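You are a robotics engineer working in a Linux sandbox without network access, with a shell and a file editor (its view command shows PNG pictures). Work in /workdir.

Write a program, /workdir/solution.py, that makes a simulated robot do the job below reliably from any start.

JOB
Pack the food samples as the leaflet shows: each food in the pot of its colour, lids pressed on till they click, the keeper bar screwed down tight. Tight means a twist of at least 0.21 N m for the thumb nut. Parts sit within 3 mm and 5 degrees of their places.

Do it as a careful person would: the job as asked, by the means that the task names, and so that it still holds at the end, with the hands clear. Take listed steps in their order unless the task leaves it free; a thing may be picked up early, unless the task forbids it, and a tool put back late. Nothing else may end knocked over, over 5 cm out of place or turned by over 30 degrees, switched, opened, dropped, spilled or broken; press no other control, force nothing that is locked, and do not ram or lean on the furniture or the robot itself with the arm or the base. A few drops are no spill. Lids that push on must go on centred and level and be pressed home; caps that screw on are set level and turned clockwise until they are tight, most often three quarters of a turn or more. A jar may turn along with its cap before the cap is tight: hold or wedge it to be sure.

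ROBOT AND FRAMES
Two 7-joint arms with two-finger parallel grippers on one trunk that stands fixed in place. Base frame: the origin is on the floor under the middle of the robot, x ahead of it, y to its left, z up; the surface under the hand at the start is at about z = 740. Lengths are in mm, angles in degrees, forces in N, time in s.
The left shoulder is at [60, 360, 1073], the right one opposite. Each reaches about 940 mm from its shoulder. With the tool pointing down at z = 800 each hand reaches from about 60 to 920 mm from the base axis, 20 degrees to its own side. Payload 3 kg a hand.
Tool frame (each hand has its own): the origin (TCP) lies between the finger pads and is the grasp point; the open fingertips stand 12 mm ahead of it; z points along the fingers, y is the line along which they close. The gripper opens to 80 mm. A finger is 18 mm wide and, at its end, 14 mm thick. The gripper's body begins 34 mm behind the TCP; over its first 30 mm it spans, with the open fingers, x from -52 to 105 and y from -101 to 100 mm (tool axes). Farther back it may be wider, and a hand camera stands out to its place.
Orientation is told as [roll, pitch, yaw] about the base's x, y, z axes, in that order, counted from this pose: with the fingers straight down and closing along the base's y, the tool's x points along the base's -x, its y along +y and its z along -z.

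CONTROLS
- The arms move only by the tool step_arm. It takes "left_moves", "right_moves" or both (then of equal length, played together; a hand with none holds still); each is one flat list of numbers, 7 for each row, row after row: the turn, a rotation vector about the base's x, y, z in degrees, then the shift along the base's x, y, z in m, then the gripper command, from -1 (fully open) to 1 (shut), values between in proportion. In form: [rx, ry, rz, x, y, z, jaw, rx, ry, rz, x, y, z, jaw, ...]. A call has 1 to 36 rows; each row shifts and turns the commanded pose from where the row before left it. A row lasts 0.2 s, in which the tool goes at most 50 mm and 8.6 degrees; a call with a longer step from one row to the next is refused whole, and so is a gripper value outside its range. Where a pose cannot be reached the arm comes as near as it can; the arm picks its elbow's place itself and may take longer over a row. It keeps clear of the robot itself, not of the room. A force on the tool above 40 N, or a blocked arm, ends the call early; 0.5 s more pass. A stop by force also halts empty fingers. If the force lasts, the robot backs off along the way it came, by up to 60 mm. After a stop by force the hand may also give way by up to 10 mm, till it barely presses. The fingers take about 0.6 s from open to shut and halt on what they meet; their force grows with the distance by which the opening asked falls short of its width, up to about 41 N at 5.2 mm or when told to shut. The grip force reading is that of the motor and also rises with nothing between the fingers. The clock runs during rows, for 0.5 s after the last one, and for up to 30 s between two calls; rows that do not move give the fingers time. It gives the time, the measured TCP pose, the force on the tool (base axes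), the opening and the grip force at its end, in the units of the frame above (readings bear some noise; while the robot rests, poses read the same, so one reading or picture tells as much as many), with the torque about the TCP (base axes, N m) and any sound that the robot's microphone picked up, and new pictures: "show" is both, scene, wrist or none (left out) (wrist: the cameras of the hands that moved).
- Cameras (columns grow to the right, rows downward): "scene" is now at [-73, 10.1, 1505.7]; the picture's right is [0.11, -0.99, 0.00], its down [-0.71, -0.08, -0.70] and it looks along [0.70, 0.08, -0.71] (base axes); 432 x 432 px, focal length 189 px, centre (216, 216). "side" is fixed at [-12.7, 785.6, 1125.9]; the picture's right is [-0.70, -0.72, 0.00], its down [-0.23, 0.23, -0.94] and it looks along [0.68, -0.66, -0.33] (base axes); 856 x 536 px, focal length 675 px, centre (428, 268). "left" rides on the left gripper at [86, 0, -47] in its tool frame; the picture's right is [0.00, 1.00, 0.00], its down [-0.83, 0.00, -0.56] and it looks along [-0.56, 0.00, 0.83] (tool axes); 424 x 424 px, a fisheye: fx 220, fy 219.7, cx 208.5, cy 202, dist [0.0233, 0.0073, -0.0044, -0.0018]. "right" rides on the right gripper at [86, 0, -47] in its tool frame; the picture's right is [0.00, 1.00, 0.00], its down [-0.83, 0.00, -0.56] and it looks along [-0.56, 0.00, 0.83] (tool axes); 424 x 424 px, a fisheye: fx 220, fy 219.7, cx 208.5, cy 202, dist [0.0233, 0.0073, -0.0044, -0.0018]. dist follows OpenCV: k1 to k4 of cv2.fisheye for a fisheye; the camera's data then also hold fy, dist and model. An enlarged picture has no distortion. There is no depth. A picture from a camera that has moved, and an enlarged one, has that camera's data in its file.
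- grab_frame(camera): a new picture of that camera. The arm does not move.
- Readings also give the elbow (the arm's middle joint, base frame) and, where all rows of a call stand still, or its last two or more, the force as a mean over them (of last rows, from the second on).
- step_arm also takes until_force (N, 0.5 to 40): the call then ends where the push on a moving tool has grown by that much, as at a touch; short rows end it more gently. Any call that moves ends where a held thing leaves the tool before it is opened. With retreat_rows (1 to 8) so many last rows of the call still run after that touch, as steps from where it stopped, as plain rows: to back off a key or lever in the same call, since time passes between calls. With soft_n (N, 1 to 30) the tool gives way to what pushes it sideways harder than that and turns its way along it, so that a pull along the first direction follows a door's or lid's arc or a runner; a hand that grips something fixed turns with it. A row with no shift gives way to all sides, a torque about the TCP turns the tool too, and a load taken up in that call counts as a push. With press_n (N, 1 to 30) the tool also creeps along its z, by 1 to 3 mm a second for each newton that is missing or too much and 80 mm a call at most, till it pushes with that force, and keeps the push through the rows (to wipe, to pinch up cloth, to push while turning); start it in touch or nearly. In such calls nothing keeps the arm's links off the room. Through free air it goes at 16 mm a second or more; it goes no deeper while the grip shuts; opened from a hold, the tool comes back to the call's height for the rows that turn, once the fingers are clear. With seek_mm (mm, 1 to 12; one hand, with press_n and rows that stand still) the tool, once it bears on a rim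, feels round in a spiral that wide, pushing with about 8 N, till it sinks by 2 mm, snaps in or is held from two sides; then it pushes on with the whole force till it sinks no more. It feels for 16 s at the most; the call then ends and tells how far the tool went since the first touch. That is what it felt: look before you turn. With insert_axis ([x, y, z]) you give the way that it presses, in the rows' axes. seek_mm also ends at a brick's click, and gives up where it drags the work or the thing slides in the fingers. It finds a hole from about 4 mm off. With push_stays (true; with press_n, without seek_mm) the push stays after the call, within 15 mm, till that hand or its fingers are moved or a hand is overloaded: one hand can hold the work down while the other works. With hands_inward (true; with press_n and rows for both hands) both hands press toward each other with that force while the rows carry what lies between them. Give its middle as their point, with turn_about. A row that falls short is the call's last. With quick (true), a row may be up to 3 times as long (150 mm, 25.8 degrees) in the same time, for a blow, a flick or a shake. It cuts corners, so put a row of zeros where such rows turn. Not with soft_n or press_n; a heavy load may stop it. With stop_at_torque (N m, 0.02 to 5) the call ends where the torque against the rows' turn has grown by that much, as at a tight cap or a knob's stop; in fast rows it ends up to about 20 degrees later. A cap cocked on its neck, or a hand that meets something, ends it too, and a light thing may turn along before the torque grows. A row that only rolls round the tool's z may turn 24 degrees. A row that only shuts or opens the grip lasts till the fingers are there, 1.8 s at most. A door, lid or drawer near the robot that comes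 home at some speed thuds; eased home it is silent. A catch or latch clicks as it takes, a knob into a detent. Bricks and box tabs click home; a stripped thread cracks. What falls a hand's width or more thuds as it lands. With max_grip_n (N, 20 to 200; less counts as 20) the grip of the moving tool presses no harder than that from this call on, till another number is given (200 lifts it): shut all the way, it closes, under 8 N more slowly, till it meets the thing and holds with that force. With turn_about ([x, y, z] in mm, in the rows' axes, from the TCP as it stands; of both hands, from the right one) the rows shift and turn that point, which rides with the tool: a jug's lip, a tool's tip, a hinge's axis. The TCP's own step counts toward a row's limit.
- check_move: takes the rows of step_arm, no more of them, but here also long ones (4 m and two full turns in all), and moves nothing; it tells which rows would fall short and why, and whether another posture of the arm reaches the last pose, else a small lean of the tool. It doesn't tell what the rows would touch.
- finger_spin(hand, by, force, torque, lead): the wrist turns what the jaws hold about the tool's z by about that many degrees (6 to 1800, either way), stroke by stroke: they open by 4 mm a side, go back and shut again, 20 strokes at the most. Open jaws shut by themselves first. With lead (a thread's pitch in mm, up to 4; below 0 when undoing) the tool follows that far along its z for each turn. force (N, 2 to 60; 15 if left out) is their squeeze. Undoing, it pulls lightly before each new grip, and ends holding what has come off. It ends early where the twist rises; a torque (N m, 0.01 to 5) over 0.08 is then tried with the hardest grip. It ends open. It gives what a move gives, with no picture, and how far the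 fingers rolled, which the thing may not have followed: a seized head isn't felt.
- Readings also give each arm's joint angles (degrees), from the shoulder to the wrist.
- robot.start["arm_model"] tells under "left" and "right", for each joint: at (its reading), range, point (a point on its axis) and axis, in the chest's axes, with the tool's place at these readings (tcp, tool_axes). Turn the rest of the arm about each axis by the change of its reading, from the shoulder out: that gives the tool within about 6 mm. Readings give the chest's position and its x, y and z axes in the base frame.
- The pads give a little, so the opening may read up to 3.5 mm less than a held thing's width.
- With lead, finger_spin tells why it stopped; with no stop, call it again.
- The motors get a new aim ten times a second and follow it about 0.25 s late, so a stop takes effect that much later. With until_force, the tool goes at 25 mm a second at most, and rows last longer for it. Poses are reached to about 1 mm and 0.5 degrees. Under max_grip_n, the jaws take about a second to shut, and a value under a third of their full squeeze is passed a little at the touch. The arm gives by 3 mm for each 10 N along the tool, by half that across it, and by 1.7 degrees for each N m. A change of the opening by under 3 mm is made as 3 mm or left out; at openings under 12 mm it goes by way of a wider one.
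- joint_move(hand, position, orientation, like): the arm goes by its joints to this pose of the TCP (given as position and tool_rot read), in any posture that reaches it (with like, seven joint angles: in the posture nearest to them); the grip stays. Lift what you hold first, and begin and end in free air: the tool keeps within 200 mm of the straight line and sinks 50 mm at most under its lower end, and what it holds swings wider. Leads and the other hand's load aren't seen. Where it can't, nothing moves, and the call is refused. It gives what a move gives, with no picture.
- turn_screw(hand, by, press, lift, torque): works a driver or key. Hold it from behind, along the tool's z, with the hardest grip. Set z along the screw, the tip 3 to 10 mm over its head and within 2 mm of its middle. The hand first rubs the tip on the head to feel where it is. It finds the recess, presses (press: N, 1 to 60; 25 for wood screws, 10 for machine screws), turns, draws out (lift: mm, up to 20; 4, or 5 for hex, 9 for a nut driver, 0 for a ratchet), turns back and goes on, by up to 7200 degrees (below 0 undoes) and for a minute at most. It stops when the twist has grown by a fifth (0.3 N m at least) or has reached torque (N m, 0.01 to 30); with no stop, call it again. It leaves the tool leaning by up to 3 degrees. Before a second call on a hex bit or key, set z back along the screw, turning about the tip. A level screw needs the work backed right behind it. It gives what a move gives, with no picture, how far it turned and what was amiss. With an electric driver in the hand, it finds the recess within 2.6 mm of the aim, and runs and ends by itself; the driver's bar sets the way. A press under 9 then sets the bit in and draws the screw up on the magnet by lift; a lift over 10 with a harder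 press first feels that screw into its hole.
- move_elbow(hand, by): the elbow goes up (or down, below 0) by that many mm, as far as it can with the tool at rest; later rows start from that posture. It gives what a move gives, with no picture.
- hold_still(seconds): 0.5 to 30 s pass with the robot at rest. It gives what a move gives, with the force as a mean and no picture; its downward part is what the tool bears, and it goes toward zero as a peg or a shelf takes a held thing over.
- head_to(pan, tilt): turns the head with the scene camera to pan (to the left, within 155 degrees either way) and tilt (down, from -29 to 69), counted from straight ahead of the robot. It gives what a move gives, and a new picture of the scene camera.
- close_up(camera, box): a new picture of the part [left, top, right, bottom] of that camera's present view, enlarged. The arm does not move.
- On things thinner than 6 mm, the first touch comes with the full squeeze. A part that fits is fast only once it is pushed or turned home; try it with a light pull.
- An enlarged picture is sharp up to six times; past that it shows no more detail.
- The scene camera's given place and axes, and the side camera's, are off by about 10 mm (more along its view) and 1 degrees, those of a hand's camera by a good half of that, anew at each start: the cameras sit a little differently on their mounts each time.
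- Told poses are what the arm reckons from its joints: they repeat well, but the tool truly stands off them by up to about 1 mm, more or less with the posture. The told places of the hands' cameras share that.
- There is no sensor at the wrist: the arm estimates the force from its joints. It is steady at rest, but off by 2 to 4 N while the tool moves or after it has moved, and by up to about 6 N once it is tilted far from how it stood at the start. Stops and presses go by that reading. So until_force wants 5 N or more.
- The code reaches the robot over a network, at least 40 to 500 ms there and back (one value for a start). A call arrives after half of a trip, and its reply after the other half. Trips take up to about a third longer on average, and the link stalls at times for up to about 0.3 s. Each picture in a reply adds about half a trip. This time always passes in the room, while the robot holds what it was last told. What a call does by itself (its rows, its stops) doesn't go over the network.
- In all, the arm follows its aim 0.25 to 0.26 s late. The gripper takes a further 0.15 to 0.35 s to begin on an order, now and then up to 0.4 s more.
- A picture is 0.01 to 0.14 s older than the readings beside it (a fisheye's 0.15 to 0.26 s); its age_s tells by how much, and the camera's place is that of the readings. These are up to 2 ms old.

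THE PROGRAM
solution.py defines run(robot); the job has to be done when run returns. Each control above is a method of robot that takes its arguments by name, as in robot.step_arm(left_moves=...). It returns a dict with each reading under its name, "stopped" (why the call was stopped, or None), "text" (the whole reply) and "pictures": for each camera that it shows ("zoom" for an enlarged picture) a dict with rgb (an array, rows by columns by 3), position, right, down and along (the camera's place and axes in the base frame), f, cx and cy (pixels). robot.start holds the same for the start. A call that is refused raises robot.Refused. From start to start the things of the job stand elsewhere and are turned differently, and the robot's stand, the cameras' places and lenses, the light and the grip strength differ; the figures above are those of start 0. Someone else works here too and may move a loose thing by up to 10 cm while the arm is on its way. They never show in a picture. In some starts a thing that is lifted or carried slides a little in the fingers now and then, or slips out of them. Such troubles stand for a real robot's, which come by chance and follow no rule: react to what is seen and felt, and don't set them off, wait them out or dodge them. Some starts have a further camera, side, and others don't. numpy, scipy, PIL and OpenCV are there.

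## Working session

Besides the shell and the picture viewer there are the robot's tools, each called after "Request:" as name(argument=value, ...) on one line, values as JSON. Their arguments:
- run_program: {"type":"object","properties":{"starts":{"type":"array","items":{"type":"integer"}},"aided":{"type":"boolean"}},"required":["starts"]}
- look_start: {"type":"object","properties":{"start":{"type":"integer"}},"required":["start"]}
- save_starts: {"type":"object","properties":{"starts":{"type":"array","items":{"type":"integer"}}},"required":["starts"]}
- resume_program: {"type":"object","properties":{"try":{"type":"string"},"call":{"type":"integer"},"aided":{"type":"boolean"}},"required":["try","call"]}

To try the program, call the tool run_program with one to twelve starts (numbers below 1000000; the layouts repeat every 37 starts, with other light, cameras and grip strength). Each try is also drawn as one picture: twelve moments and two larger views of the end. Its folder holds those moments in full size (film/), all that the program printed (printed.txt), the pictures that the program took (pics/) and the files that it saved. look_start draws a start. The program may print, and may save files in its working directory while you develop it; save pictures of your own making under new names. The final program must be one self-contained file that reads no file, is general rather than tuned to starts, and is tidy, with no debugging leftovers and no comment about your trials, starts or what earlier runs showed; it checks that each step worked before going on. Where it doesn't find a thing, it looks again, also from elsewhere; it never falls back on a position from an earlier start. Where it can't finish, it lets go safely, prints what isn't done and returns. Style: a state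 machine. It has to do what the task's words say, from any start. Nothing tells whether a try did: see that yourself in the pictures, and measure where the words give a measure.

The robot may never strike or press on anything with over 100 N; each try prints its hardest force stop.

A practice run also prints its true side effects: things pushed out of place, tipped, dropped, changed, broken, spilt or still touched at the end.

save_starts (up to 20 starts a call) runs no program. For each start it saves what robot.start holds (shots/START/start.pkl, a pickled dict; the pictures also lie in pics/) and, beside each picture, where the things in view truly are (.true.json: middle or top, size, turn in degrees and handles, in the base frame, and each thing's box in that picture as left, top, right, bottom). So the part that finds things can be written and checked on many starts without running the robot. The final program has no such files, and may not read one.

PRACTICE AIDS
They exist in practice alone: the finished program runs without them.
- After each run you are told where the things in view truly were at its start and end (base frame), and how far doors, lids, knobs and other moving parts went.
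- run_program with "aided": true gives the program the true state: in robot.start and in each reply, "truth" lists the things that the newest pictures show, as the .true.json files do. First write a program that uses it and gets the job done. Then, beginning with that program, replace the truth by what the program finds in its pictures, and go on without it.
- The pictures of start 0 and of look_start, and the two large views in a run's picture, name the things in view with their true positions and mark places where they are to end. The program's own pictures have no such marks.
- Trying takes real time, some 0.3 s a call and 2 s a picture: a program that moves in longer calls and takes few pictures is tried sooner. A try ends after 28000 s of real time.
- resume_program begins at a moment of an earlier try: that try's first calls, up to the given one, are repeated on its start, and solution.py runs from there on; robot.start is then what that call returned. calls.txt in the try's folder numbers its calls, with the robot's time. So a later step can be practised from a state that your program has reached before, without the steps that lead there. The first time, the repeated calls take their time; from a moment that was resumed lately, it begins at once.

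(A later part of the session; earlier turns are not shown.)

```bash
cd /workdir; cat src/g_job*
```

```text
# ---------------------------------------------------------------- the job

class State(Enum):
    SURVEY = auto()
    CALIBRATE = auto()
    CHOOSE = auto()
    SEARCH = auto()
    APPROACH = auto()
    GRASP = auto()
    CARRY = auto()
    SET_DOWN = auto()
    SEAT = auto()
    PRESS = auto()
    CHECK = auto()
    PRESS_AGAIN = auto()
    SPIN = auto()
    TIGHTEN = auto()
    INSPECT = auto()
    RECOVER = auto()
    GIVE_UP = auto()
    DONE = auto()


Step = namedtuple("Step", "kind colour")
STEPS = ([Step(kind, colour) for kind in ("pot", "food", "lid") for colour in WELLS]
         + [Step("bar", None), Step("nut", None)])
SURVEY_SPOTS = {"right": ((690, -200), (430, -250)), "left": ((430, 130), (690, 130), (690, 470), (430, 470))}
SEARCH_SPOTS = lattice([430, 630, 830], [-400, -150, 100, 350, 600], [TABLE])
CALIBRATION_VIEWS = ((0, 0), (60, -10), (-60, -10), (0, -25), (0, 20))      # swing, lean
SEATS = {"pot": WELL_FLOOR, "food": POT_RIM - 7.5, "lid": LID_SEAT, "bar": BAR_SEAT, "nut": BAR_SEAT + 10}
NEAR = 28.0             # the last look is taken from this far behind a grasp
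SHIFTS = [(0.0, 0.0, 0.0)] + [(x, y, 0.0) for x, y, _ in np.vstack([ring(1.2, 0, 6), ring(2.4, 0, 12)])]
TWISTS = [(0.0, 0.0, angle) for angle in (0, 1.2, -1.2, 2.4, -2.4, 3.6, -3.6)]
RIMS = {"pot": [(CARRIER_TOP, SHIFTS)], "lid": [(POT_RIM, SHIFTS)], "nut": [(STUD_TOP, SHIFTS)],
        "bar": [(STUD_TOP, SHIFTS), (PIN_TOP, TWISTS)]}
THREAD_LEAD = 1.25
TIGHT, FIRM, HARDEST = 0.3, 0.46, 0.6      # twists of the nut, in N m
MOST_SETBACKS = 8       # in one step


class Job:
    """The state machine: each state is the method of its name, and returns the next state."""

    def __init__(self, robot):
        self.robot = robot
        self.arms = [Arm(robot, side) for side in ("right", "left")]
        self.bench = Bench([arm.shoulder for arm in self.arms])
        self.planner = Planner(self.bench, self.arms)
        self.todo = list(STEPS)
        self.views = []
        self.part = self.plan = None
        self.last_places = []   # where the part may be, if it is out of sight
        self.held = None        # the part's frame in the tool's, while it is in the jaws
        self.first_fit = None   # how it showed there before it was lifted
        self.grip_gap = 0.0
        self.loose_lids = []    # seated lids that have not been heard to click
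        self.failed_state = None
        self.setbacks = self.attempts = 0

    def run(self, state=State.SURVEY):
        while state is not State.DONE:
            try:
                state = self.enter(state)
            except (Trouble, self.robot.Refused) as trouble:
                print(f"{state.name.lower()}: {trouble}")
                self.setbacks, self.failed_state = self.setbacks + 1, state
                state = State.RECOVER if self.setbacks <= MOST_SETBACKS else State.GIVE_UP

    def enter(self, state):
        return getattr(self, state.name.lower())()

    # ------------------------------------------------------------ helpers

    @property
    def arm(self):
        return self.plan.arm

    @property
    def seat_frame(self):
        kind, colour = self.todo[0]
        return self.bench.carrier @ Frame.at(*WELLS.get(colour, (0, 0)), SEATS[kind])

    @property
    def beneath(self):
        """The parts that the present one is put on."""
        bench, (kind, colour) = self.bench, self.todo[0]
        return {"pot": [], "bar": bench.lids, "nut": [bench.bar]}.get(kind, [bench.pots.get(colour)])

    @property
    def foot(self):
        """Height of the held part's foot above the table."""
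        return self.arm.tool.out(self.held.p)[2] - TABLE

    @property
    def holding(self):
        return (self.held is not None and self.arm.squeeze > 0.9
                and abs(self.arm.gap - self.grip_gap) < min(5, self.grip_gap / 2))

    def load(self, arm):
        return (self.part, self.held) if self.held and arm is self.arm else None

    def move(self, arm, goal):
        arm.untwist()
        ways = self.planner.route(arm, goal, self.load(arm))
        if ways is None:
            raise Trouble(f"the {arm.side} arm finds no free way")
        arm.go(*ways)

    def park(self, arms):
        for arm in arms:
            if np.linalg.norm(arm.pose.p - arm.rest.p) > 10:
                self.move(arm, arm.rest)

    def travel(self, arm, goal):
        """Send this arm to the goal, once the other one is out of the way."""
        self.park(other for other in self.arms if other is not arm)
        self.move(arm, goal)

    def look(self, arm):
        """A picture in which what the hand carries is masked."""
        view = arm.look()
        if self.load(arm):
            view.hide((view.tool @ self.held).out(self.part.shape.hull))
        return view

    def views_of(self, point):
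        """Pictures of this place, one after the other, from all sides that an arm can reach."""
        arms = [self.arm] if self.held else sorted(self.arms, key=lambda arm: apart(arm.pose.p, point))
        past_bar = 150.0 * (self.held is not None and self.part.kind == "bar")
        for swing, side in ((0, 1), (50, -1), (-50, 1)):
            for arm in arms:
                target = np.array([*point[:2], TABLE]) + side * past_bar * turn(arm.bearing(point) + swing)[:, 1]
                pose = self.planner.vantage(arm, target, 210, swing, -10)
                if pose and apart(pose.p, target) < 120 and self.planner.route(arm, pose, self.load(arm)):
                    self.travel(arm, pose)
                    yield self.look(arm)
                    break

    def find_carrier_again(self):
        if not any(self.bench.locate_carrier(view) for view in self.views_of(self.bench.carrier.p)):
            raise Trouble("the carrier is not in sight")

    def sighted(self, view, frame, sure):
        """Take up a new measure of the part.  False if the planned grasp no longer suits it."""
        part = self.part
        note("sight", part.name, frame.p, frame.p - part.frame.p, frame.yaw, sure)
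        if not sure:
            self.lose_sight(part.frame.p)
            self.bench.update([view])
            raise Trouble(f"the {part.name} is not where it was")
        part.frame, part.seen_from = frame, np.linalg.norm(frame.p - view.eye.p)
        plan = self.planner.follow(self.plan, part)
        self.plan = plan or self.plan
        return plan is not None

    def lose_sight(self, *places):
        self.last_places, self.held, self.part.frame, self.part.pitch = list(places), None, None, 0

    def take(self):
        """Shut the jaws round the part.  Returns a picture of that, and the part's frame in the tool's."""
        arm, part, pick = self.arm, self.part, self.plan.pick
        width = grip_width(part, part.frame, pick.yaw)
        if part.kind == "food":
            arm.pinch(2 * part.radius)
        else:
            arm.jaws(0, max_grip_n=GRIPS[part.kind].force)
        note("gripped", arm.gap, width, arm.squeeze, arm.tool.p - pick.p)
        if arm.squeeze < GENTLE or not min(width, 2 * part.radius) - 6 < arm.gap < width + 4:
            raise Trouble(f"the jaws do not hold the {part.name}")
        view = arm.look()
        yaw = part.frame.yaw if part.shape.period else pick.yaw
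        skew = wrap(pick.yaw - yaw, 90)     # the closing jaws may have turned it by as much
        fit = part.track(view, Frame.at(*part.frame.p, yaw), 3, np.linspace(0, skew, 1 + int(abs(skew) / 2)))
        held = view.tool.inverse() @ fit.frame
        if part.kind == "nut":              # the jaws hide much of it, and shift it only along their own line
            held = held.moved(0.7 * (view.tool.into(part.frame.p) - held.p) * [1, 0, 0])
        note("held", held.p, fit.frame.p - part.frame.p, fit.frame.yaw - yaw, fit.support, fit.count)
        return view, held

    def take_by_wall(self):
        """Likewise for a pot's wall: the pot tips till it hangs along the fingers."""
        self.arm.jaws(0, max_grip_n=GRIPS["pot"].force)
        note("wall", self.arm.gap)
        if not 2 < self.arm.gap < 8:
            raise Trouble(f"the jaws do not hold the wall of the {self.part.name}")
        return self.arm.look(), Frame(np.array([0, np.copysign(23, self.plan.pick.cant), 42]), FINGERS_DOWN)

    def follow_slide(self, view):
        """Take up how the part has moved in the jaws since it was gripped."""
        first = self.first_fit
        fit = self.part.track_in_hand(view, first.frame, 0.8 * first.support)
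        slide = fit.frame @ first.frame.inverse()
        shift = np.linalg.norm(slide.out(self.held.p) - self.held.p)
        swing = np.degrees(Rotation.from_matrix(slide.axes).magnitude())
        note("in hand", slide.out(self.held.p) - self.held.p, swing, first.support, fit.support, fit.count, self.arm.gap)
        if fit.support > 0.7 * first.support and (shift > 1.5 or swing > 2.5):
            self.held, self.first_fit = slide @ self.held, first._replace(frame=fit.frame)

    def holding_pose(self, place, height, hop=(0.0, 0.0, 0.0)):
        """The pose in which the held part stands level over the place, its foot at this height."""
        point = np.array([place.p[0] + hop[0], place.p[1] + hop[1], TABLE + height])
        return level_pose(self.held, point, self.plan.place.yaw + hop[2])

    def aim(self, place):
        """Suit the planned placing to how the part really lies in the jaws."""
        yaw = self.planner.delivery(self.plan, self.part, self.held, place, [] if self.plan.stop else self.beneath)
        if yaw is None:
            raise Trouble(f"held like this, the {self.part.name} cannot be put in its place")
        self.plan = self.plan._replace(place=replace(self.plan.place, yaw=yaw))

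    def find_way_in(self, place, rim, hops, offset):
        """Lower the part past a rim, trying small hops till it sinks.  Returns the offset that worked."""
        arm = self.arm
        for hop in hops:
            goal = self.holding_pose(place, rim + 2.5, offset + hop)
            if self.foot > rim + 12 and arm.feel(goal.raised(5)) or arm.settle(goal):
                raise Trouble(f"something is in the way of the {self.part.name}")
            met = arm.sink(7, 1.5, until_force=6)
            if self.foot > rim - 3 and (not met or self.foot < rim - 1.5):
                arm.sink(6, 1.5, until_force=12 if met else 6)
            note("hop", np.array(hop), self.foot - rim, (arm.tool.p - goal.p)[:2], np.array(arm.reading("wrist_force")))
            if self.foot < rim - 2.5:
                return offset + hop
            arm.sink(-4, 4)
        raise Trouble(f"the {self.part.name} does not find its way in")

    def let_go(self, spare=RELEASE_SPARE + 1):
        arm = self.arm
        push = arm.reading("wrist_force")[2]
        if push > 6:
            arm.sink(-0.3 * (push - 2), 3.0)
        self.part.frame, self.part.seen_from = arm.tool @ self.held, np.inf
        self.held, wide = None, arm.gap + spare
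        if self.part.upset:             # it settles between the jaws
            arm.jaws(arm.gap + 5)
            arm.call("hold_still", seconds=1.5)
        arm.jaws(wide)
        note("released", np.array(arm.reading("wrist_force")), arm.gap, arm.sounds)
        self.withdraw()

    def withdraw(self):
        self.arm.go(self.arm.pose.backed(12), stride=6)
        self.arm.go(self.arm.pose.backed(HOVER - 12), stride=30)

    def in_place(self, view):
        """Whether this view shows the present part where it belongs."""
        bench, part = self.bench, self.part
        bench.locate_carrier(view)
        if part.kind == "food":
            return bench.filled(view, self.beneath[0])
        frame, score = bench.measure(view, part, self.seat_frame, 5)
        note("check", part.name, frame.p - self.seat_frame.p, score)
        return score > (0.3 if part.kind == "pot" else 0.5) and apart(frame.p, self.seat_frame.p) < 4

    def next_step(self):
        self.todo.pop(0)
        self.planner.failed, self.last_places = [], []
        self.setbacks = self.attempts = 0
        return State.CHOOSE

    def stroke(self, height):
        """Turn the nut a little, with a light push that keeps the carrier still.

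        Returns the twist that it took, and whether the pads have slid on it.
        """
        arm = self.arm
        if arm.settle(Pose(np.array([*self.bench.carrier.p[:2], height]), arm.pose.yaw)):
            raise Trouble("something is in the way to the thumb nut")
        slack, twists = arm.twist, []
        arm.jaws(0, max_grip_n=200)
        if abs(arm.gap - self.grip_gap) > 4:
            raise Trouble("the jaws do not hold the thumb nut")
        gripped_at = arm.pose.p[2]
        arm.sink(6, 3)
        while len(twists) < 10 and max(twists, default=slack) < slack + HARDEST:
            arm.send([np.array([0, 0, -2.5, 0, 0, 0])])
            twists.append(arm.twist)
        slid = gripped_at - arm.pose.p[2] > 1.4
        note("stroke", arm.pose.yaw, np.array(twists) - slack, gripped_at - arm.pose.p[2], arm.reading("wrist_force")[2], arm.sounds.count("pop"), arm.sounds.count("snap"))
        arm.jaws(44)
        twist = np.mean(sorted(twists)[-3:]) - (slack + arm.twist) / 2
        arm.sink(-6, 6)
        return twist, slid

    # ------------------------------------------------------------ states

    def survey(self):
        """Look over the table with both hands, balance their colours and find the carrier."""
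        for arm in self.arms:
            arm.go(arm.pose.at_height(SURVEY_HEIGHT))
        self.views = []
        for arm in self.arms:
            views = []
            for x, y in SURVEY_SPOTS[arm.side]:
                arm.go(Pose(np.array([x, y, SURVEY_HEIGHT]), 12.0 * self.setbacks * (-1) ** self.setbacks))
                views.append(arm.look())
            arm.go(arm.rest)
            if arm.lens.gain is None:
                arm.lens.gain = TABLE_COLOUR / table_colour(views)
            self.views += views
        for view in self.views:
            view.refresh()
        self.bench.carrier = find_carrier(self.views)
        if self.bench.carrier is None:
            raise Trouble("the carrier is not in sight")
        self.bench.find_furniture(self.views)
        return State.CALIBRATE

    def calibrate(self):
        """Learn how each camera sits on its hand from views of the carrier, then find the parts."""
        bench = self.bench
        for arm in self.arms:
            views, frames = [], []
            for swing, lean in CALIBRATION_VIEWS:
                pose = self.planner.vantage(arm, bench.carrier.out([0, 0, CARRIER_TOP]), 165, swing, lean)
                if pose:
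                    self.travel(arm, pose)
                    view = arm.look()
                    fit = fit_empty_carrier(view, bench.carrier, 32)
                    note("calib view", swing, lean, fit.support, fit.count)
                    if fit.support > 0.5:
                        views.append(view)
                        frames.append(fit.frame)
            carrier, miss = calibrate(arm.lens, views, frames) if len(views) > 2 else (None, np.inf)
< truncated lines 327-328 >
...         if miss > 0.5:
                arm.lens.error = np.zeros(7)
                raise Trouble(f"the {arm.side} camera does not agree with itself")
            bench.carrier = carrier
        for view in self.views:
            view.refresh()
        bench.find_furniture(self.views)
        bench.update(self.views)
        bench.find_spots(self.views)
        self.views, self.setbacks = [], 0
        return State.CHOOSE

    def choose(self):
        """Take up the leaflet's next step."""
        if self.loose_lids:
            return State.PRESS_AGAIN
        if not self.todo:
            return State.INSPECT
        bench, (kind, colour) = self.bench, self.todo[0]
        if kind == "lid":
            self.part = min((lid for lid in bench.lids if not lid.seated),
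                            key=lambda lid: apart(lid.frame.p, bench.carrier.p) if lid.frame else np.inf)
        else:
            self.part = {"pot": bench.pots.get(colour), "food": bench.foods.get(colour),
                         "bar": bench.bar, "nut": bench.nut}[kind]
        if self.part.seated:            # the nut is on its thread
            return State.TIGHTEN
        return State.APPROACH if self.part.frame else State.SEARCH

    def search(self):
        """Look for the part: first round the place where it was, then all over the table."""
        bench, part = self.bench, self.part
        likely = self.last_places + ([bench.tray.p] if part.kind == "food" and bench.tray else [])
        spots = likely + sorted(filter(bench.open_to_arms, SEARCH_SPOTS),
                                key=lambda spot: min((apart(spot, place) for place in likely), default=0))
        for arm in self.arms:
            arm.opening = 80.0
        for spot in spots:
            views = list(self.views_of(spot))
            if views and part.kind == "food":
                bench.find_tray(views)
            bench.update(views, part)
            if part.frame and apart(part.frame.p, spot) > 50:
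                views += self.views_of(part.frame.p)
            if part.frame and bench.make_out(views, part):
                return State.APPROACH
        print(f"the {part.name} is nowhere to be seen")
        return State.GIVE_UP

    def approach(self):
        """Plan the move of the part and look at it from above the grasp."""
        bench, part = self.bench, self.part
        self.attempts += 1
        plan = self.planner.plan(part, self.seat_frame, self.beneath)
        if plan is None or self.attempts > 2 * MOST_SETBACKS:
            self.lose_sight(part.frame.p)
            raise Trouble(f"no arm can bring the {part.name} to its place")
        self.plan = plan
        note("plan", part.name, part.pitch, plan.arm.side, plan.cost, plan.pick, plan.place, plan.stop and plan.stop.p)
        self.arm.opening = grip_opening(part, part.frame, plan.pick)
        self.travel(self.arm, plan.pick.backed(HOVER))
        view = self.arm.look()
        bench.update([view])
        frame, score = bench.measure(view, part, part.frame, 8)
        note("score", score)
        sure = score > (0.25 if part.kind == "food" else 0.4)
        return State.GRASP if self.sighted(view, frame, sure) else State.APPROACH

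    def grasp(self):
        """Go down round the part, look once more, take it and lift it."""
        arm, part = self.arm, self.part
        if arm.feel(self.plan.pick.backed(NEAR)):
            raise Trouble(f"something is in the way to the {part.name}")
        view = arm.look()
        fit = part.track(view, part.frame, 4)
        note("support", fit.support, fit.count)
        if not self.sighted(view, fit.frame, fit.support > 0.45):
            arm.go(arm.pose.backed(HOVER - NEAR))
            return State.APPROACH
        pick = self.plan.pick
        if arm.feel(pick.backed(NEAR - 5)) or arm.feel(pick):
            raise Trouble(f"something is in the way to the {part.name}")
        view, self.held = self.take_by_wall() if pick.cant else self.take()
        self.grip_gap = arm.gap
        self.first_fit = None if part.kind == "food" or part.pitch else part.track_in_hand(view, self.held, 0.0)
        arm.go(pick.raised(12), stride=6)
        arm.go(pick.raised(CARRY_FOOT - part.frame.p[2]), stride=30)
        return State.CARRY

    def carry(self):
        """Bring the part over its place and see how it lies in the jaws and where the place now is."""
        arm, part, place = self.arm, self.part, self.plan.stop or self.seat_frame
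        if part.upset:
            part.pitch, self.held = turned_over(part, self.held, self.plan.place.lean)
        self.aim(place)
        self.travel(arm, self.holding_pose(place, CARRY_FOOT - TABLE))
        view = arm.look()
        if not self.holding:
            raise Trouble(f"the {part.name} has slipped out")
        if self.first_fit:
            self.follow_slide(view)
        if self.plan.stop:
            return State.SET_DOWN
        view.hide((view.tool @ self.held).out(part.shape.hull))
        if not self.bench.locate_carrier(view):
            self.find_carrier_again()
            self.aim(self.seat_frame)
            self.travel(arm, self.holding_pose(self.seat_frame, CARRY_FOOT - TABLE))
        elif apart(place.p, self.seat_frame.p) > 6:
            raise Trouble("the carrier has been moved")
        self.aim(self.seat_frame)
        return State.SEAT

    def set_down(self):
        """Put the part on the spot from which it is taken up anew; if tipped, it comes to rest by itself."""
        arm, part, stop = self.arm, self.part, self.plan.stop
        if arm.feel(self.holding_pose(stop, stop.p[2] - TABLE + 9)):
            raise Trouble(f"something is in the way of the {part.name}")
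        arm.sink(9.5, 1.5, until_force=6)
        note("set down", self.foot, np.array(arm.reading("wrist_force")))
        self.let_go(2 * RELEASE_SPARE)
        part.frame = Frame.at(*part.frame.p[:2], stop.p[2], part.frame.yaw)
        part.pitch = 90 * round(part.pitch / 90)
        if part.pitch == 90:            # it may roll
            self.lose_sight(stop.p)
            return State.SEARCH
        return State.APPROACH

    def seat(self):
        """Lower the part into its place, past each rim that it has to find."""
        arm, part, place = self.arm, self.part, self.seat_frame
        arm.sounds = ""
        if part.kind == "food":
            if arm.settle(self.holding_pose(place, SEATS["food"])):
                raise Trouble(f"the {part.name} does not go into its pot")
        else:
            offset = np.zeros(3)
            for rim, hops in RIMS[part.kind]:
                offset = self.find_way_in(place, rim, hops, offset)
            rest = SEATS[part.kind] + {"nut": 7, "lid": 1}.get(part.kind, 0)
            arm.sink(self.foot - rest - 3, 4, until_force=TOUCH + 4)
            before = np.inf
            while rest + 1.5 < self.foot < before - 0.5:        # the joints' friction may pass for a touch
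                before = self.foot
                arm.sink(before - rest + 3, 1.5, until_force=TOUCH)
            note("down", self.foot - rest, np.array(arm.reading("wrist_force")))
            if not -2.2 < self.foot - rest < 3:
                raise Trouble(f"the {part.name} does not come to rest in its place")
        if not self.holding:
            raise Trouble(f"the {part.name} has slipped out")
        if part.kind == "lid":
            return State.PRESS
        if part.kind == "nut":
            return State.SPIN
        self.let_go()
        return State.CHECK

    def press(self):
        """Push the lid home till it clicks."""
        arm = self.arm
        for _ in range(14):
            if "snap" in arm.sounds:
                self.let_go()
                return State.CHECK
            if arm.reading("wrist_force")[2] > 33 or self.foot < LID_SEAT - 6:
                break
            arm.sink(1.5, 1.0)
            note("press", self.foot - LID_SEAT, np.array(arm.reading("wrist_force")), arm.sounds)
        raise Trouble("the lid does not click")

    def check(self):
        """See that the part sits where it belongs, from elsewhere too if there is doubt."""
        part = self.part
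        if not (self.in_place(self.arm.look()) or any(map(self.in_place, self.views_of(self.seat_frame.p)))):
            self.lose_sight(self.seat_frame.p)
            raise Trouble(f"the {part.name} is not in its place")
        part.frame, part.seated = self.seat_frame, True
        if part.kind == "food":
            part.frame = part.frame.moved((POT_FLOOR - SEATS["food"]) * UP)
        if part.kind == "lid" and "snap" not in self.arm.sounds:
            self.loose_lids.append(part)
        return self.next_step()

    def press_again(self):
        """Press on a lid that may not be home, with the shut fingertips."""
        self.plan = self.planner.pressing(self.loose_lids[0])
        if self.plan is None:
            raise Trouble("a lid cannot be reached")
        arm, touch = self.arm, self.plan.place
        arm.opening = 0.0
        self.travel(arm, touch.raised(50))
        if arm.feel(touch.raised(8)) or not arm.sink(40, 1.5, until_force=28) or arm.tool.p[2] < touch.p[2] - 6:
            raise Trouble("a lid is not on its pot")
        note("pressed again", arm.tool.p - touch.p, np.array(arm.reading("wrist_force")), arm.sounds[-40:])
        self.withdraw()
        self.loose_lids.pop(0)
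        return State.CHOOSE

    def spin(self):
        """Run the nut down its thread till it meets the bar."""
        arm, self.held = self.arm, None
        self.part.frame, self.part.seated = self.seat_frame, True
        for _ in range(5):
            reply = arm.call("finger_spin", hand=arm.side, by=720, force=20, torque=0.08, lead=THREAD_LEAD)
            arm.opening = arm.gap
            note("spin", reply["fingers rolled"], reply["strokes"], arm.tool.p, arm.gap)
            if reply["stopped"]:
                return State.TIGHTEN
        raise Trouble("the nut does not come down on the bar")

    def tighten(self):
        """Turn the nut in short strokes.  It rubs on the bar for a while, so one sign of its stop is too few."""
        arm, bench = self.arm, self.bench
        grasp = grasp_pose(bench.nut, self.seat_frame, 0, 0)
        first, last = arm.bearing(grasp.p) + arm.roll_range[::-1] + [-15, 30]
        arm.opening, arm.sounds = 44.0, ""
        if apart(arm.pose.p, grasp.p) > 5 or arm.pose.p[2] > grasp.p[2] + 15:
            self.travel(arm, Pose(grasp.p + 60 * UP, first))
        over_pins = max(arm.pose.p[2], grasp.p[2] + 5)
        arm.go(arm.pose.at_height(over_pins), Pose(grasp.p, first).at_height(over_pins))
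        if arm.feel(Pose(grasp.p, first - 6)):
            raise Trouble("something is in the way to the thumb nut")
        signs, tightest = 0, 0.0
        while signs < 3 and arm.pose.yaw > last:
            before, pops = bench.carrier, arm.sounds.count("pop")
            twist, slid = self.stroke(grasp.p[2])
            view = arm.look()
            view.hide(self.seat_frame.out(NUT.hull))
            turned_along = bench.locate_carrier(view) and wrap(before.yaw - bench.carrier.yaw) > 4
            tightest = max(tightest, twist)
            note("twist", twist, slid, turned_along)
            if tightest > TIGHT:
                plain_stop = twist > HARDEST - 0.05 or arm.sounds.count("pop") > pops
                signs += (slid or turned_along or twist > FIRM) + 2 * plain_stop
            elif turned_along:
                break
        self.withdraw()
        arm.call("hold_still", seconds=3.0)
        if arm.sounds.count("pop") > arm.sounds.count("snap"):
            self.loose_lids = list(bench.lids)
        if not signs:
            raise Trouble("the nut is not tight yet")
        return self.next_step()

    def inspect(self):
        """A last look at the packed carrier, and the hands away from it."""
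        bench, unseen = self.bench, [*self.bench.lids, self.bench.bar, self.bench.nut]
        for view in self.views_of(bench.carrier.p):
            if bench.locate_carrier(view):
                fits = {part: part.track(view, part.frame, 3) for part in unseen}
                note("inspect", *[f"{p.kind} {f.support:.2f} {apart(f.frame.p, p.frame.p):.1f}" for p, f in fits.items()])
                unseen = [part for part, fit in fits.items()
                          if fit.support < 0.4 or apart(fit.frame.p, part.frame.p) > 3]
            if not unseen:
                break
        for part in unseen:
            print(f"not seen in its place: {part.name}")
        self.park(self.arms)
        return State.DONE

    def recover(self):
        """Get clear of what went wrong and decide how to go on."""
        if not self.bench.spots:
            return State.SURVEY
        if self.plan is None:
            return State.CHOOSE
        arm, part = self.arm, self.part
        if self.held:
            arm.call("hold_still", seconds=1.0)
        if self.holding:
            if self.foot < CARRY_FOOT - TABLE - 2:
                arm.go(arm.pose.raised(CARRY_FOOT - TABLE - self.foot), stride=8)
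            if self.setbacks % 2 == 0 or self.plan.stop:
                self.planner.failed.append((arm, self.plan.place))
                self.plan = self.planner.lay_by(self.plan, part, self.held) or self.plan
            return State.CARRY
        lost_at_seat = self.held and self.failed_state in (State.SEAT, State.PRESS)
        if self.held:
            self.lose_sight(arm.tool.p, *[self.plan.pick.p] * (apart(arm.tool.p, self.plan.pick.p) > 60))
        elif self.failed_state in (State.APPROACH, State.GRASP):
            self.planner.failed.append((arm, self.plan.pick))
        if arm.tool.p[2] < CARRY_FOOT + 30:
            if self.failed_state is not State.PRESS_AGAIN:
                arm.jaws(max(arm.opening, arm.gap + RELEASE_SPARE))
            self.withdraw()
        return State.CHECK if lost_at_seat and part.kind != "nut" else State.CHOOSE

    def give_up(self):
        """Put down what is held, take the hands away and tell what is left."""
        left = [" ".join(filter(None, reversed(step))) for step in self.todo] + ["lid pressed home"] * len(self.loose_lids)
        print("not done:", ", ".join(left) or "the last look")
        for stage in (self.recover, self.unload, lambda: self.park(self.arms)):
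            with suppress(Trouble, self.robot.Refused):
                stage()
        return State.DONE

    def unload(self):
        """Lay the held part on a free spot, or else on whatever is beneath the hand."""
        plan = self.holding and self.planner.lay_by(self.plan, self.part, self.held)
        if plan:
            self.plan = plan
            with suppress(Trouble):
                self.carry()
                self.set_down()
        if self.holding:
            self.arm.sink(self.foot, 4, until_force=6)
            self.let_go()


def run(robot):
    Job(robot).run()
```

```bash
cd /workdir; cat src/e_bench*
```

```text
# ---------------------------------------------------------------- what lies on the table

LEAFLET_WIDTH, LEAFLET_HEIGHT, LEAFLET_LEAN = 420.0, 297.0, 31.0
TRAY_SIZE = (238.0, 158.0, 11.0)


def leaflet_point(up, across):
    """A point of the leaflet's face, in the frame of the middle of its lower edge."""
    lean = np.radians(LEAFLET_LEAN)
    return np.stack([up * np.sin(lean), across, 5.5 + up * np.cos(lean)], -1)


LEAFLET = Shape(leaflet_point(*lattice([0, LEAFLET_HEIGHT], [-LEAFLET_WIDTH / 2, LEAFLET_WIDTH / 2]).T),
                NO_EDGES, np.zeros((0, 3)), 360)


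class Map:
    """A level grid over a part of the table."""

    def __init__(self, xs, ys, step):
        self.xs, self.ys, self.step = np.arange(*xs, step), np.arange(*ys, step), step

    def points(self, z):
        return lattice(self.xs, self.ys, [z]).reshape(len(self.xs), len(self.ys), 3)

    def sample(self, view, z, farthest=720):
        points = self.points(z)
        rgb, seen = view.colours(points)
        return rgb, seen & (np.linalg.norm(points - view.eye.p, axis=2) < farthest)

    def mean(self, layer, radius, region, yaw=0.0):
        """At each place, the layer's mean over region(x, y), turned by yaw."""
        offsets = spread(radius, self.step)
        x, y, _ = (lattice(offsets, offsets, [0]) @ turn(yaw)).T
        kernel = region(x, y).reshape(len(offsets), -1).astype(np.float32)
        return cv2.filter2D(layer.astype(np.float32), -1, kernel / kernel.sum(),
                            borderType=cv2.BORDER_CONSTANT)

    def peaks(self, response, count, least, spacing):
        response = response.copy()
        for _ in range(count):
            i, j = np.unravel_index(response.argmax(), response.shape)
            if response[i, j] < least:
                return
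            yield self.xs[i], self.ys[j], float(response[i, j])
            cv2.circle(response, (int(j), int(i)), int(spacing / self.step), -1.0, -1)

    def rectangles(self, inside, around, length, width, yaws, count=1, least=0.0):
        """Places (score, x, y, yaw) of a rectangle that is `inside` within and `around` outside."""
        def depth(x, y):
            return np.maximum(np.abs(x) - length / 2, np.abs(y) - width / 2)

        radius, found = np.hypot(length, width) / 2 + 30, []
        for yaw in yaws:
            response = (self.mean(inside, radius, lambda x, y: (depth(x, y) < 0) & (depth(x, y) > -45), yaw)
                        + self.mean(around, radius, lambda x, y: np.abs(depth(x, y) - 12) < 9, yaw)) / 2
            found += [(score, x, y, yaw) for x, y, score in self.peaks(response, count, least, 80)]
        best = []
        for place in sorted(found, reverse=True):
            if all(apart(place[1:], other[1:]) > 60 for other in best):
                best.append(place)
        return best[:count]


WORK_AREA = Map((250, 1250), (-650, 850), 4.0)
TABLE_MIDDLE = Map((520, 820), (-400, 600), 10.0)


def table_colour(views):
    """The commonest colour in the middle of the table."""
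    pixels = np.vstack([rgb[seen] for rgb, seen in (TABLE_MIDDLE.sample(v, TABLE, 600) for v in views)])
    colour = np.percentile(pixels, 60, axis=0)
    for margin in (0.2, 0.12, 0.1):
        colour = np.median(pixels[np.abs(pixels / colour - 1).max(1) < margin], 0)
    return colour


def bare_table(views):
    """Where any of these views shows the bare table, and where none of them does."""
    bare = covered = False
    for view in views:
        rgb, seen = WORK_AREA.sample(view, TABLE + 3)
        bare = bare | (seen & tinted(rgb, "table") & (rgb[..., 0] < 1.14 * TABLE_COLOUR[0]))
        covered = covered | seen
    return bare, covered & ~bare


def label_match(view, carrier):
    """What share of the labels shows in the colours of the wells, were the carrier to lie like this."""
    hits = []
    for colour, (x, y) in WELLS.items():
        rgb, seen = view.colours(carrier.out(lattice(x + spread(28, 7), np.sign(y) * np.array([79, 84, 89]),
                                                     [CARRIER_TOP])))
        hits += list(tinted(rgb, colour) & seen)
    return np.mean(hits)


def fit_empty_carrier(view, guess, reach):
    """For a camera that is not calibrated yet: the height and tilt are left free as well."""
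    frame = search(view, CARRIER, guess, reach, (-3, 0, 3), spread(18, 6), 2.0)
    return refine(view, CARRIER, frame, (10, 10, 10, 1, 1, 3), (4, 2.5, 1.5, 1.5))


def find_carrier(views):
    """The carrier's frame, from views that may be taken from afar; None if they do not show it."""
    best, found = 0.2, None
    for view in views:
        rgb, seen = WORK_AREA.sample(view, TABLE + CARRIER_TOP, 560)
        slate = seen & tinted(rgb, "slate")
        for _, x, y, yaw in WORK_AREA.rectangles(slate, seen & ~slate, 250, 170, range(0, 180, 6), 1, 0.6):
            fit = fit_empty_carrier(view, Frame.at(x, y, TABLE, yaw), 20)
            for frame in (fit.frame, fit.frame @ Frame.at(0, 0, 0, 180)):
                score = fit.support * label_match(view, frame)
                if score > best:
                    best, found = score, Frame.at(*frame.p[:2], TABLE, frame.yaw)
    return found


def find_leaflet(views, bare, covered):
    """The frame of the middle of the leaflet's lower edge, x pointing away from its face."""
    def plate(x, y):
        return (x > 0) & (x < 130) & (np.abs(y) < LEAFLET_WIDTH / 2)

    def margin(x, y):
        return (x > -25) & (x < 100) & (np.abs(y) < LEAFLET_WIDTH / 2 + 30) & ~plate(x, y)

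    places = []
    for yaw in spread(36, 3):
        response = WORK_AREA.mean(covered, 270, plate, yaw) + WORK_AREA.mean(bare, 270, margin, yaw)
        places += [(score, x, y, yaw) for x, y, score in WORK_AREA.peaks(response, 1, 1.35, 0)]
    if not places:
        return None
    _, x, y, yaw = max(places)
    shifts, best = lattice(spread(18, 2), spread(18, 2), [0]), []
    for frame in (Frame.at(x, y, TABLE, yaw + angle) for angle in spread(3, 1)):
        score = sum(view.edge_score(*edges_of(view, LEAFLET, frame)[1:], shifts, 1.0)[0] for view in views)
        best.append((score.max(), frame.moved(shifts[score.argmax()])))
    return max(best, key=lambda entry: entry[0])[1]


def within(frame, points, length, width):
    local = frame.into(points)
    return (np.abs(local[..., 0]) < length / 2) & (np.abs(local[..., 1]) < width / 2)


def solid(shape):
    """Points over a part's sides and top, to test the hand's clearance against."""
    length, width, height = shape.size[0], shape.size[1], shape.hull[:, 2].max()
    if shape is BAR:
        return shape.hull
    if shape.pitch == 90:
        return np.vstack([shape.hull, shape.hull * [0, 1, 1]])
    radius = max(length, width) / 2 * (1.25 if shape.period == 90 else 1.0)
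    height += 1.8 * (shape is POT)
    levels = np.arange(height, 2, -13)
    return np.vstack([ring(radius, z, int(radius)) for z in levels] + [ring(radius / 2, height, 8)])


def seen_through(view, points, mouth, radius):
    """Which of these points show through a level, round mouth above them."""
    crossing = points + (view.eye.p - points) * ((mouth[2] - points[:, 2:]) / (view.eye.p[2] - points[:, 2:]))
    return np.linalg.norm(crossing - mouth, axis=1) < radius


def hollowness(view, end):
    """How much darker a pot's end is within its rim: 0 for its base, 1 for its mouth."""
    (inside, _), (rim, _) = view.colours(end.out(POT.skin * [1, 1, 0])), view.colours(end.out(ring(23.1, 0)))
    return float(np.clip(2.5 * (np.median(rim.max(1)) / max(np.median(inside, 0).max(), 1.0) - 1.15), 0, 1))


@dataclass(eq=False)
class Part:
    name: str
    kind: str                   # pot, food, lid, bar or nut
    form: Shape                 # as it stands upright
    colour: str
    frame: Frame = None         # None while it is not known where it is
    pitch: int = 0              # how far it is tipped over
    seen_from: float = np.inf   # distance of the camera that gave the frame
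    seated: bool = False

    @property
    def shape(self):
        return tipped(self.form, self.pitch)

    @property
    def tint(self):
        hollow = self.shape is POT or self.kind == "lid" and self.pitch
        return f"inside {self.colour}" if hollow else self.colour

    @property
    def postures(self):
        """The ways in which it may come to rest after a fall."""
        count = {"pot": 3, "lid": 3, "food": 1 if self.form.period else 2}.get(self.kind, 1)
        return [replace(self, pitch=pitch) for pitch in (0, 90, 180)[:count]]

    @property
    def upset(self):
        """Whether it has to be set upright before it can be used."""
        return self.kind in ("pot", "lid") and self.pitch != 0

    @property
    def radius(self):
        return self.shape.size[1] / 2

    @property
    def height(self):
        return self.shape.hull[:, 2].max()

    @property
    def roughness(self):
        """By how many pixels its outline may miss that of its shape."""
        return 1.3 if self.kind == "food" else 0.8

    def track(self, view, guess, reach, turns=(0.0,)):
        """Fit it near the guess by its edges alone."""
        pixel = np.linalg.norm(guess.p + self.height * UP - view.eye.p) / view.focal[0]
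        return refine(view, self.shape, search(view, self.shape, guess, reach, turns),
                      (5, 5, 0, 0, 0, 8 * bool(self.shape.period)), agree=self.roughness * max(1.0, 0.7 / pixel))

    def track_in_hand(self, view, held, enough):
        """Fit it in the tool frame, near where it was held: it may have slid or swung between the pads."""
        best = None
        for x, z, pitch in sorted(lattice([0, -4, 4], [0, 3, 6, 9], [0, -7, 7]), key=lambda v: np.abs(v).sum()):
            fit = refine(view, self.shape, view.tool @ Frame.at(x, 0, z, 0, pitch) @ held,
                         (3, 0.3, 3, 0, 3, 0), agree=1.2)
            best = fit if best is None or fit.support > best.support else best
            if best.support >= enough:
                break
        return best._replace(frame=view.tool.inverse() @ best.frame)


Sighting = namedtuple("Sighting", "score name pitch frame distance")


class Bench:
    """Where everything is, as far as the cameras have shown."""

    def __init__(self, shoulders):
        self.shoulders = shoulders
        self.carrier = self.leaflet = self.tray = self.stand = None
        self.spots = []         # places on the table top, each with how far it is known to reach round them
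        self.pots = {c: Part(f"{c} pot", "pot", POT, c) for c in WELLS}
        self.foods = {c: Part(name, "food", shape, "rice" if c == "white" else c)
                      for c, (name, shape) in FOODS.items()}
        self.lids = [Part("lid", "lid", LID, "blue") for _ in WELLS]
        self.bar = Part("keeper bar", "bar", BAR, "white")
        self.nut = Part("thumb nut", "nut", NUT, "brass")
        self.parts = [*self.pots.values(), *self.foods.values(), *self.lids, self.bar, self.nut]

    def find_furniture(self, views):
        self.leaflet = find_leaflet(views, *bare_table(views)) or self.leaflet
        self.find_tray(views)

    def find_tray(self, views):
        bare, covered = bare_table(views)
        points = WORK_AREA.points(TABLE)
        other = within(self.carrier, points, *CARRIER_SIZE)
        if self.leaflet:
            other |= within(self.leaflet @ Frame.at(250, 0, 0), points, 500, LEAFLET_WIDTH + 60)
        for _, x, y, yaw in WORK_AREA.rectangles(covered & ~other, bare, *TRAY_SIZE[:2], range(0, 180, 3), 1, 0.75):
            self.tray = Frame.at(x, y, TABLE, yaw)

    def loaded_carrier(self, view, frame):
        """The carrier's shape, with the edges of it and of its load that show were it at this frame."""
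        eye, covered, marks = frame.into(view.eye.p), np.zeros_like(view.clear), []

        def uncovered(edges):
            return edges[view.read(covered, view.project(frame.out(edges[:, :3])), cv2.INTER_NEAREST) == 0]

        load = [(part, self.carrier.inverse() @ part.frame) for part in self.parts
                if part.seated and part.kind != "food"]
        for part, seat in sorted(load, key=lambda entry: (-round(entry[1].p[2]), apart(entry[1].p, eye))):
            edges = part.shape.marks if part.kind == "pot" else part.shape.edges(seat.into(eye))
            marks.append(uncovered(np.hstack([seat.out(edges[:, :3]), edges[:, 3:] @ seat.axes.T])))
            view.paint(covered, (frame @ seat).out(part.shape.hull), 1)
        return replace(CARRIER, marks=np.vstack(marks + [uncovered(CARRIER.marks)]))

    def fit_carrier(self, view, reach, swing, blur):
        pixel = np.linalg.norm(self.carrier.out([0, 0, POT_RIM]) - view.eye.p) / view.focal[0]
        frame = search(view, self.loaded_carrier(view, self.carrier), self.carrier, reach,
                       spread(swing, blur), blur=blur)
        shape = self.loaded_carrier(view, frame)
        fit = refine(view, shape, search(view, shape, frame, 2 * blur, (-1, 0, 1)),
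                     (5, 5, 0, 0, 0, 3), (3, 1.5, 1.5), agree=np.clip(0.8 / pixel, 0.8, 1.3))
        note("carrier", reach, fit.frame.p - self.carrier.p, fit.frame.yaw - self.carrier.yaw, fit.support, fit.count)
        return fit if fit.count > 60 else fit._replace(support=0.0)

    def locate_carrier(self, view):
        """Measure the carrier anew, also if it has been moved; its load goes along.  False if it is not seen."""
        fit = self.fit_carrier(view, 4, 1, 1.5)
        if fit.support < 0.55:
            fit = max(self.fit_carrier(view, 24, 6, 1.5), self.fit_carrier(view, 112, 36, 3.0),
                      key=lambda wider: wider.support)
        if fit.support < 0.55:
            return False
        for part in self.parts:
            if part.seated:
                part.frame = fit.frame @ (self.carrier.inverse() @ part.frame)
        self.carrier = fit.frame
        return True

    @staticmethod
    def filled(view, pot):
        """Whether something brighter than its wall lies in the pot; None if the view does not tell."""
        floor = pot.frame.out(np.vstack([ring(radius, 25, 12) for radius in (4, 8, 12)]))
        (inside, seen), (wall, _), (rim, _) = (
            view.colours(points) for points in (floor, pot.frame.out(POT.skin), pot.frame.out(ring(23.1, 45))))
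        seen &= seen_through(view, floor, pot.frame.out([0, 0, 45]), 19.5)
        if seen.sum() < 5:
            return None
        contrast = np.percentile(inside[seen].max(1), 70) - np.percentile(wall.max(1), 25)
        note("filled", pot.name, contrast / np.median(rim.max(1)), seen.sum())
        return bool(contrast > 0.16 * np.median(rim.max(1)))

    def floors(self, part, point):
        """Heights of what a loose part may rest on at this place."""
        if part.kind == "bar":
            return [TABLE + BAR_RESTS, TABLE]
        if within(self.carrier, point, *CARRIER_SIZE):
            return [TABLE + CARRIER_TOP, TABLE + WELL_FLOOR]
        if self.tray and within(self.tray, point, TRAY_SIZE[0] - 16, TRAY_SIZE[1] - 16):
            return [TABLE + TRAY_FLOOR]
        return [TABLE]

    def find_spots(self, views):
        """Note where there is table top: among the things, and where it shows beside or behind them."""
        def depth(mask):
            return cv2.distanceTransform(np.pad(mask, 1).astype(np.uint8), cv2.DIST_L2, 5)[1:-1, 1:-1] * WORK_AREA.step

        things = np.array([part.frame.p for part in self.parts if part.frame] + [self.carrier.p])
        points = WORK_AREA.points(TABLE)
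        corners = ((things - points[0, 0])[:, 1::-1] / WORK_AREA.step).astype(np.int32)
        among = cv2.fillConvexPoly(np.zeros(points.shape[:2], np.uint8), cv2.convexHull(corners), 1)
        outside = cv2.distanceTransform(1 - among, cv2.DIST_L2, 5) * WORK_AREA.step
        shown = bare_table(views)[0] & (outside < 300) & (points[..., 0] > things[:, 0].min())
        margins = depth((outside < 30) | shown)
        self.spots = [(spot, margin) for spot, margin in zip(points[::8, ::8].reshape(-1, 3), margins[::8, ::8].ravel())
                      if margin > 30 and self.open_to_arms(spot)]

    def open_to_arms(self, point):
        """Whether a part could lie here: within reach, and not behind the leaflet."""
        hidden = self.leaflet and within(self.leaflet @ Frame.at(400, 0, 0), point, 800, LEAFLET_WIDTH)
        return not hidden and min(apart(point, shoulder) for shoulder in self.shoulders) < 930

    @staticmethod
    def likeness(view, part, frame):
        """How well the colours in and round the part's outline suit it, from 0 to 1."""
        shape, distance = part.shape, np.linalg.norm(frame.p - view.eye.p)
        rgb, seen = view.colours(frame.out(shape.skin))
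        if seen.mean() < 0.4:
            return 0.0
        share, own = tinted(rgb, part.tint)[seen].mean(), np.median(rgb[seen], 0)
        if shape is POT:
            rim, _ = view.colours(frame.out(ring(23.1, 45)))
            share = max(share, (distance < 260) * tinted(rim, f"rim {part.colour}").mean() * 0.8)
            return share * hollowness(view, frame.moved(45 * UP))
        if part.kind == "pot":
            facing = unit(frame.into(view.eye.p) - shape.middle) @ shape.axis
            end = frame @ Frame.at(*(shape.middle + np.sign(facing) * 22 * shape.axis), 0, part.pitch)
            wrong = abs((facing > 0) - hollowness(view, end))
            plain = np.clip(2.5 * abs(facing) - 0.5, 0, 1)
            share = min(1.4 * share, 1.0) * (1 - 0.7 * (plain * wrong + (1 - plain) * 0.4))
        if part.kind == "lid" and part.pitch != 90 and distance < 340:
            points = frame.out(ring(18.3, 2.2 if part.pitch else 12.2))
            window, seen = view.colours(points)
            seen &= seen_through(view, points, frame.out([0, 0, 13]), 23.5)
            share *= np.clip(1.1 - 2.5 * (tinted(window, "inside blue") & seen).mean(), 0, 1)
        if part.kind == "nut":
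            hole, _ = view.colours(frame.out([[0, 0, 15.0]]))
            share *= 1.0 if hole.max() < 0.85 * own.max() else 0.3
        _, points, _ = edges_of(view, replace(shape, marks=NO_EDGES, under=NO_EDGES), frame)
        rgb, seen = view.colours(points + 6 * unit(points - frame.out(shape.middle)) * [1, 1, 0.5])
        pale = part.tint in ("white", "rice")
        same = np.linalg.norm(rgb - own, axis=1) < 16 if pale else tinted(rgb, part.tint)
        return share * np.clip(1.25 - 2 * (same & seen).mean(), 0, 1)

    def measure(self, view, part, guess, reach):
        """The part's frame near the guess, and how sure that is, from 0 to 1."""
        swing, step = {"food": (min(part.shape.period / 2, 90), 9), "bar": (4, 2)}.get(part.kind, (27, 9))
        fit = part.track(view, guess, reach, spread(swing * bool(part.shape.period), step))
        return fit.frame, float(fit.support * self.likeness(view, part, fit.frame))

    def make_out(self, views, part):
        """Settle how a part lies that has been found again: only its true posture suits all the views at once.

        False if no posture does.
        """
        views, readings = [view for view in views if view.shows(part.frame.out(part.shape.hull))], []
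        for posture in part.postures if views else ():
            shape = posture.shape
            rough, _ = best_backed(views, shape, part.frame, 14, spread(90 * bool(shape.period), 10), blur=1.5)
            for half_turn in (0, 180)[:1 + bool(shape.period)]:
                frame, backing = best_backed(views, shape, rough, 2.5, half_turn + spread(6 * bool(shape.period), 2))
                likeness = np.mean([self.likeness(view, posture, frame) for view in views])
                readings.append((backing ** 2 * likeness * (0.8 if posture.pitch else 1.0), posture.pitch, frame))
        note("make out", part.name, len(views), *[f"{p}:{f.p.round()} y{f.yaw:.0f} {s:.3f}" for s, p, f in readings])
        _, part.pitch, part.frame = max(readings + [(0.06, 0, None)], key=lambda reading: reading[0])
        return part.frame is not None

    @staticmethod
    def candidates(area, part, mask, seen):
        """Places (x, y, yaws) at which the mask of the part's colour has about its size."""
        if part.kind == "bar":
            return [(x, y, [yaw]) for _, x, y, yaw in
                    area.rectangles(mask, seen & ~mask, 220, 54, range(0, 180, 6), 2, 0.75)]
        rolling = part.upset and part.pitch == 90
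        inner, outer = (0, 20) if rolling else {"pot": (0, 20), "lid": (20, 28)}.get(part.kind, (0, 12))
        response = (area.mean(mask, outer, lambda x, y: (np.hypot(x, y) >= inner) & (np.hypot(x, y) < outer))
                    - area.mean(mask, outer + 24, lambda x, y: np.abs(np.hypot(x, y) - outer - 17) < 6) * 0.8)
        yaws = range(0, 360, 45) if rolling else [0]
        return [(x, y, yaws) for x, y, _ in area.peaks(response, 10, 0.3, 2.4 * outer)]

    def sighting(self, view, part, point, yaws):
        """The best fit of the part on the ray through this point of its colour."""
        level = part.height / 2 if part.kind == "food" or part.pitch else part.height
        ray, fits = point - view.eye.p, []
        for floor in self.floors(part, point):
            x, y, _ = point + ray * (floor + level - point[2]) / ray[2]
            fits += [self.measure(view, part, Frame.at(x, y, floor, yaw), 11) for yaw in yaws]
        frame, score = max(fits, key=lambda fit: fit[1])
        if part.kind == "food":     # most likely it stands upright on its tray
            score *= (1.0 if frame.p[2] == TABLE + TRAY_FLOOR else 0.7) * (0.8 if part.pitch else 1.0)
        return Sighting(score, part.name, part.pitch, frame, np.linalg.norm(frame.p - view.eye.p))

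    def sightings(self, view, parts, lost):
        """Every place in this view that looks like one of these parts.  The lost one may have fallen."""
        x, y, z = view.eye.p
        farthest = min(2.2 * (z - TABLE), 560)
        area = Map((x - farthest, x + farthest), (y - farthest, y + farthest), 3.0)
        explained, found = np.zeros_like(view.clear), []
        if self.leaflet:
            view.paint(explained, self.leaflet.out(LEAFLET.hull), 1)
        for part in self.parts:
            if part.seated:
                view.paint(explained, part.frame.out(part.shape.hull), 1)
        sought = list({part.name: part for part in parts}.values()) + (lost.postures[1:] if lost else [])
        for kind, level in (("pot", 45), ("lid", 11), ("bar", 20), ("nut", 12), ("food", 17)):
            rgb, seen = area.sample(view, TABLE + level, farthest)
            seen &= view.read(explained, view.project(area.points(TABLE + level)), cv2.INTER_NEAREST) == 0
            for part in (part for part in sought if part.kind == kind):
                for u, v, yaws in self.candidates(area, part, seen & tinted(rgb, part.tint), seen):
                    point, strayed = np.array([u, v, TABLE + level]), lost and part.name == lost.name
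                    if not self.open_to_arms(point) or (
                            not strayed and within(self.carrier, point, *np.add(CARRIER_SIZE, part.radius))):
                        continue
                    sighting = self.sighting(view, part, point, yaws)
                    if sighting.score > 0.25:
                        found.append(sighting)
                    if sighting.score > 0.55 and kind != "food":
                        view.paint(explained, sighting.frame.out(part.shape.hull), 1)
        return found

    def update(self, views, lost=None):
        """Take up where these views show the loose parts to be."""
        loose, groups = [part for part in self.parts if not part.seated and not part.pitch], []
        for sighting in sorted((s for view in views for s in self.sightings(view, loose, lost)),
                               key=lambda s: -s.score):
            group = next((g for g in groups if (g[0].name, g[0].pitch) == (sighting.name, sighting.pitch)
                          and apart(g[0].frame.p, sighting.frame.p) < 14), None)
            groups.append([sighting]) if group is None else group.append(sighting)
        ranked = sorted((max(group, key=lambda s: s.score / (1 if s.pitch else s.distance))._replace(
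            score=group[0].score + 0.2 * sum(s.score for s in group[1:])) for group in groups), key=lambda s: -s.score)
        if lost:
            note("lost", lost.name, *[f"{s.pitch}:{s.frame.p.round()} y{s.frame.yaw:.0f} {s.score:.2f}" for s in ranked if s.name == lost.name][:5])

        def stays(part):
            return [s for s in ranked if s.name == part.name and apart(s.frame.p, part.frame.p) < 20]

        def gone(part):
            return not stays(part) and any(view.shows(part.frame.out(part.shape.hull)) for view in views)

        def credible(sighting, part):
            if part.frame:
                return sighting.score > 0.6
            if lost and part.name == lost.name:
                return sighting.score > 0.5
            return sighting.score > 0.5 * bool(lost or len(views) == 1) and (
                part.kind != "food" or sighting.frame.p[2] == TABLE + TRAY_FLOOR)

        unknown = [part for part in loose if part.frame is None]
        moved = [part for part in loose if part.frame is not None and gone(part)]
        for part in loose:
            if part.frame is not None and stays(part) and stays(part)[0].score > 0.45:
                best = stays(part)[0]
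                if best.distance < part.seen_from or apart(best.frame.p, part.frame.p) > 8:
                    part.frame, part.seen_from = best.frame, best.distance
        for sighting in ranked:
            part = next((p for p in moved + unknown if p.name == sighting.name and credible(sighting, p)), None)
            if part and not any(
                    apart(other.frame.p, sighting.frame.p) < 0.8 * (other.radius + part.radius)
                    for other in self.parts if other.frame is not None and other not in moved):
                part.frame, part.pitch, part.seen_from = sighting.frame, sighting.pitch, sighting.distance
                (moved if part in moved else unknown).remove(part)
        if self.bar.frame and self.bar.frame.p[2] == TABLE + BAR_RESTS:
            self.stand = self.bar.frame

    def obstacles(self, *without):
        """Points over everything that stands on the table, but for these parts."""
        posts = [lattice([x], [0], np.arange(top, CARRIER_TOP, -6)) + ring(4, 0, 6)[:, None]
                 for x, top in ((-41, PIN_TOP), (0, STUD_TOP), (41, PIN_TOP))]
        clouds = [self.carrier.out(post.reshape(-1, 3)) for post in posts]
        clouds.append(self.carrier.out(lattice(spread(125, 12.5), spread(94, 11.75), [CARRIER_TOP])))
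        if self.leaflet:
            face = leaflet_point(*lattice(np.arange(0, LEAFLET_HEIGHT + 25, 13), spread(LEAFLET_WIDTH / 2 + 7, 15.5)).T)
            stand = lattice(np.arange(20, 170, 20), [-LEAFLET_WIDTH / 2 - 7, LEAFLET_WIDTH / 2 + 7], [6])
            clouds.append(self.leaflet.out(np.vstack([face, stand]) - [7, 0, 0]))
        if self.tray:
            rim = lattice(spread(TRAY_SIZE[0] / 2, 11.9), spread(TRAY_SIZE[1] / 2, 11.28), [TRAY_SIZE[2]])
            clouds.append(self.tray.out(rim[(np.abs(rim[:, :2]) > np.array(TRAY_SIZE[:2]) / 2 - 3).any(1)]))
        if self.stand:
            clouds.append(self.stand.out(np.vstack([lattice([-76, -66, 66, 76], spread(30, 10), [0]),
                                                    lattice(spread(60, 15), [-8, 8], [-8])])))
        clouds += [part.frame.out(solid(part.shape)) for part in self.parts
                   if part.frame is not None and part not in without]
        return np.vstack(clouds)
```

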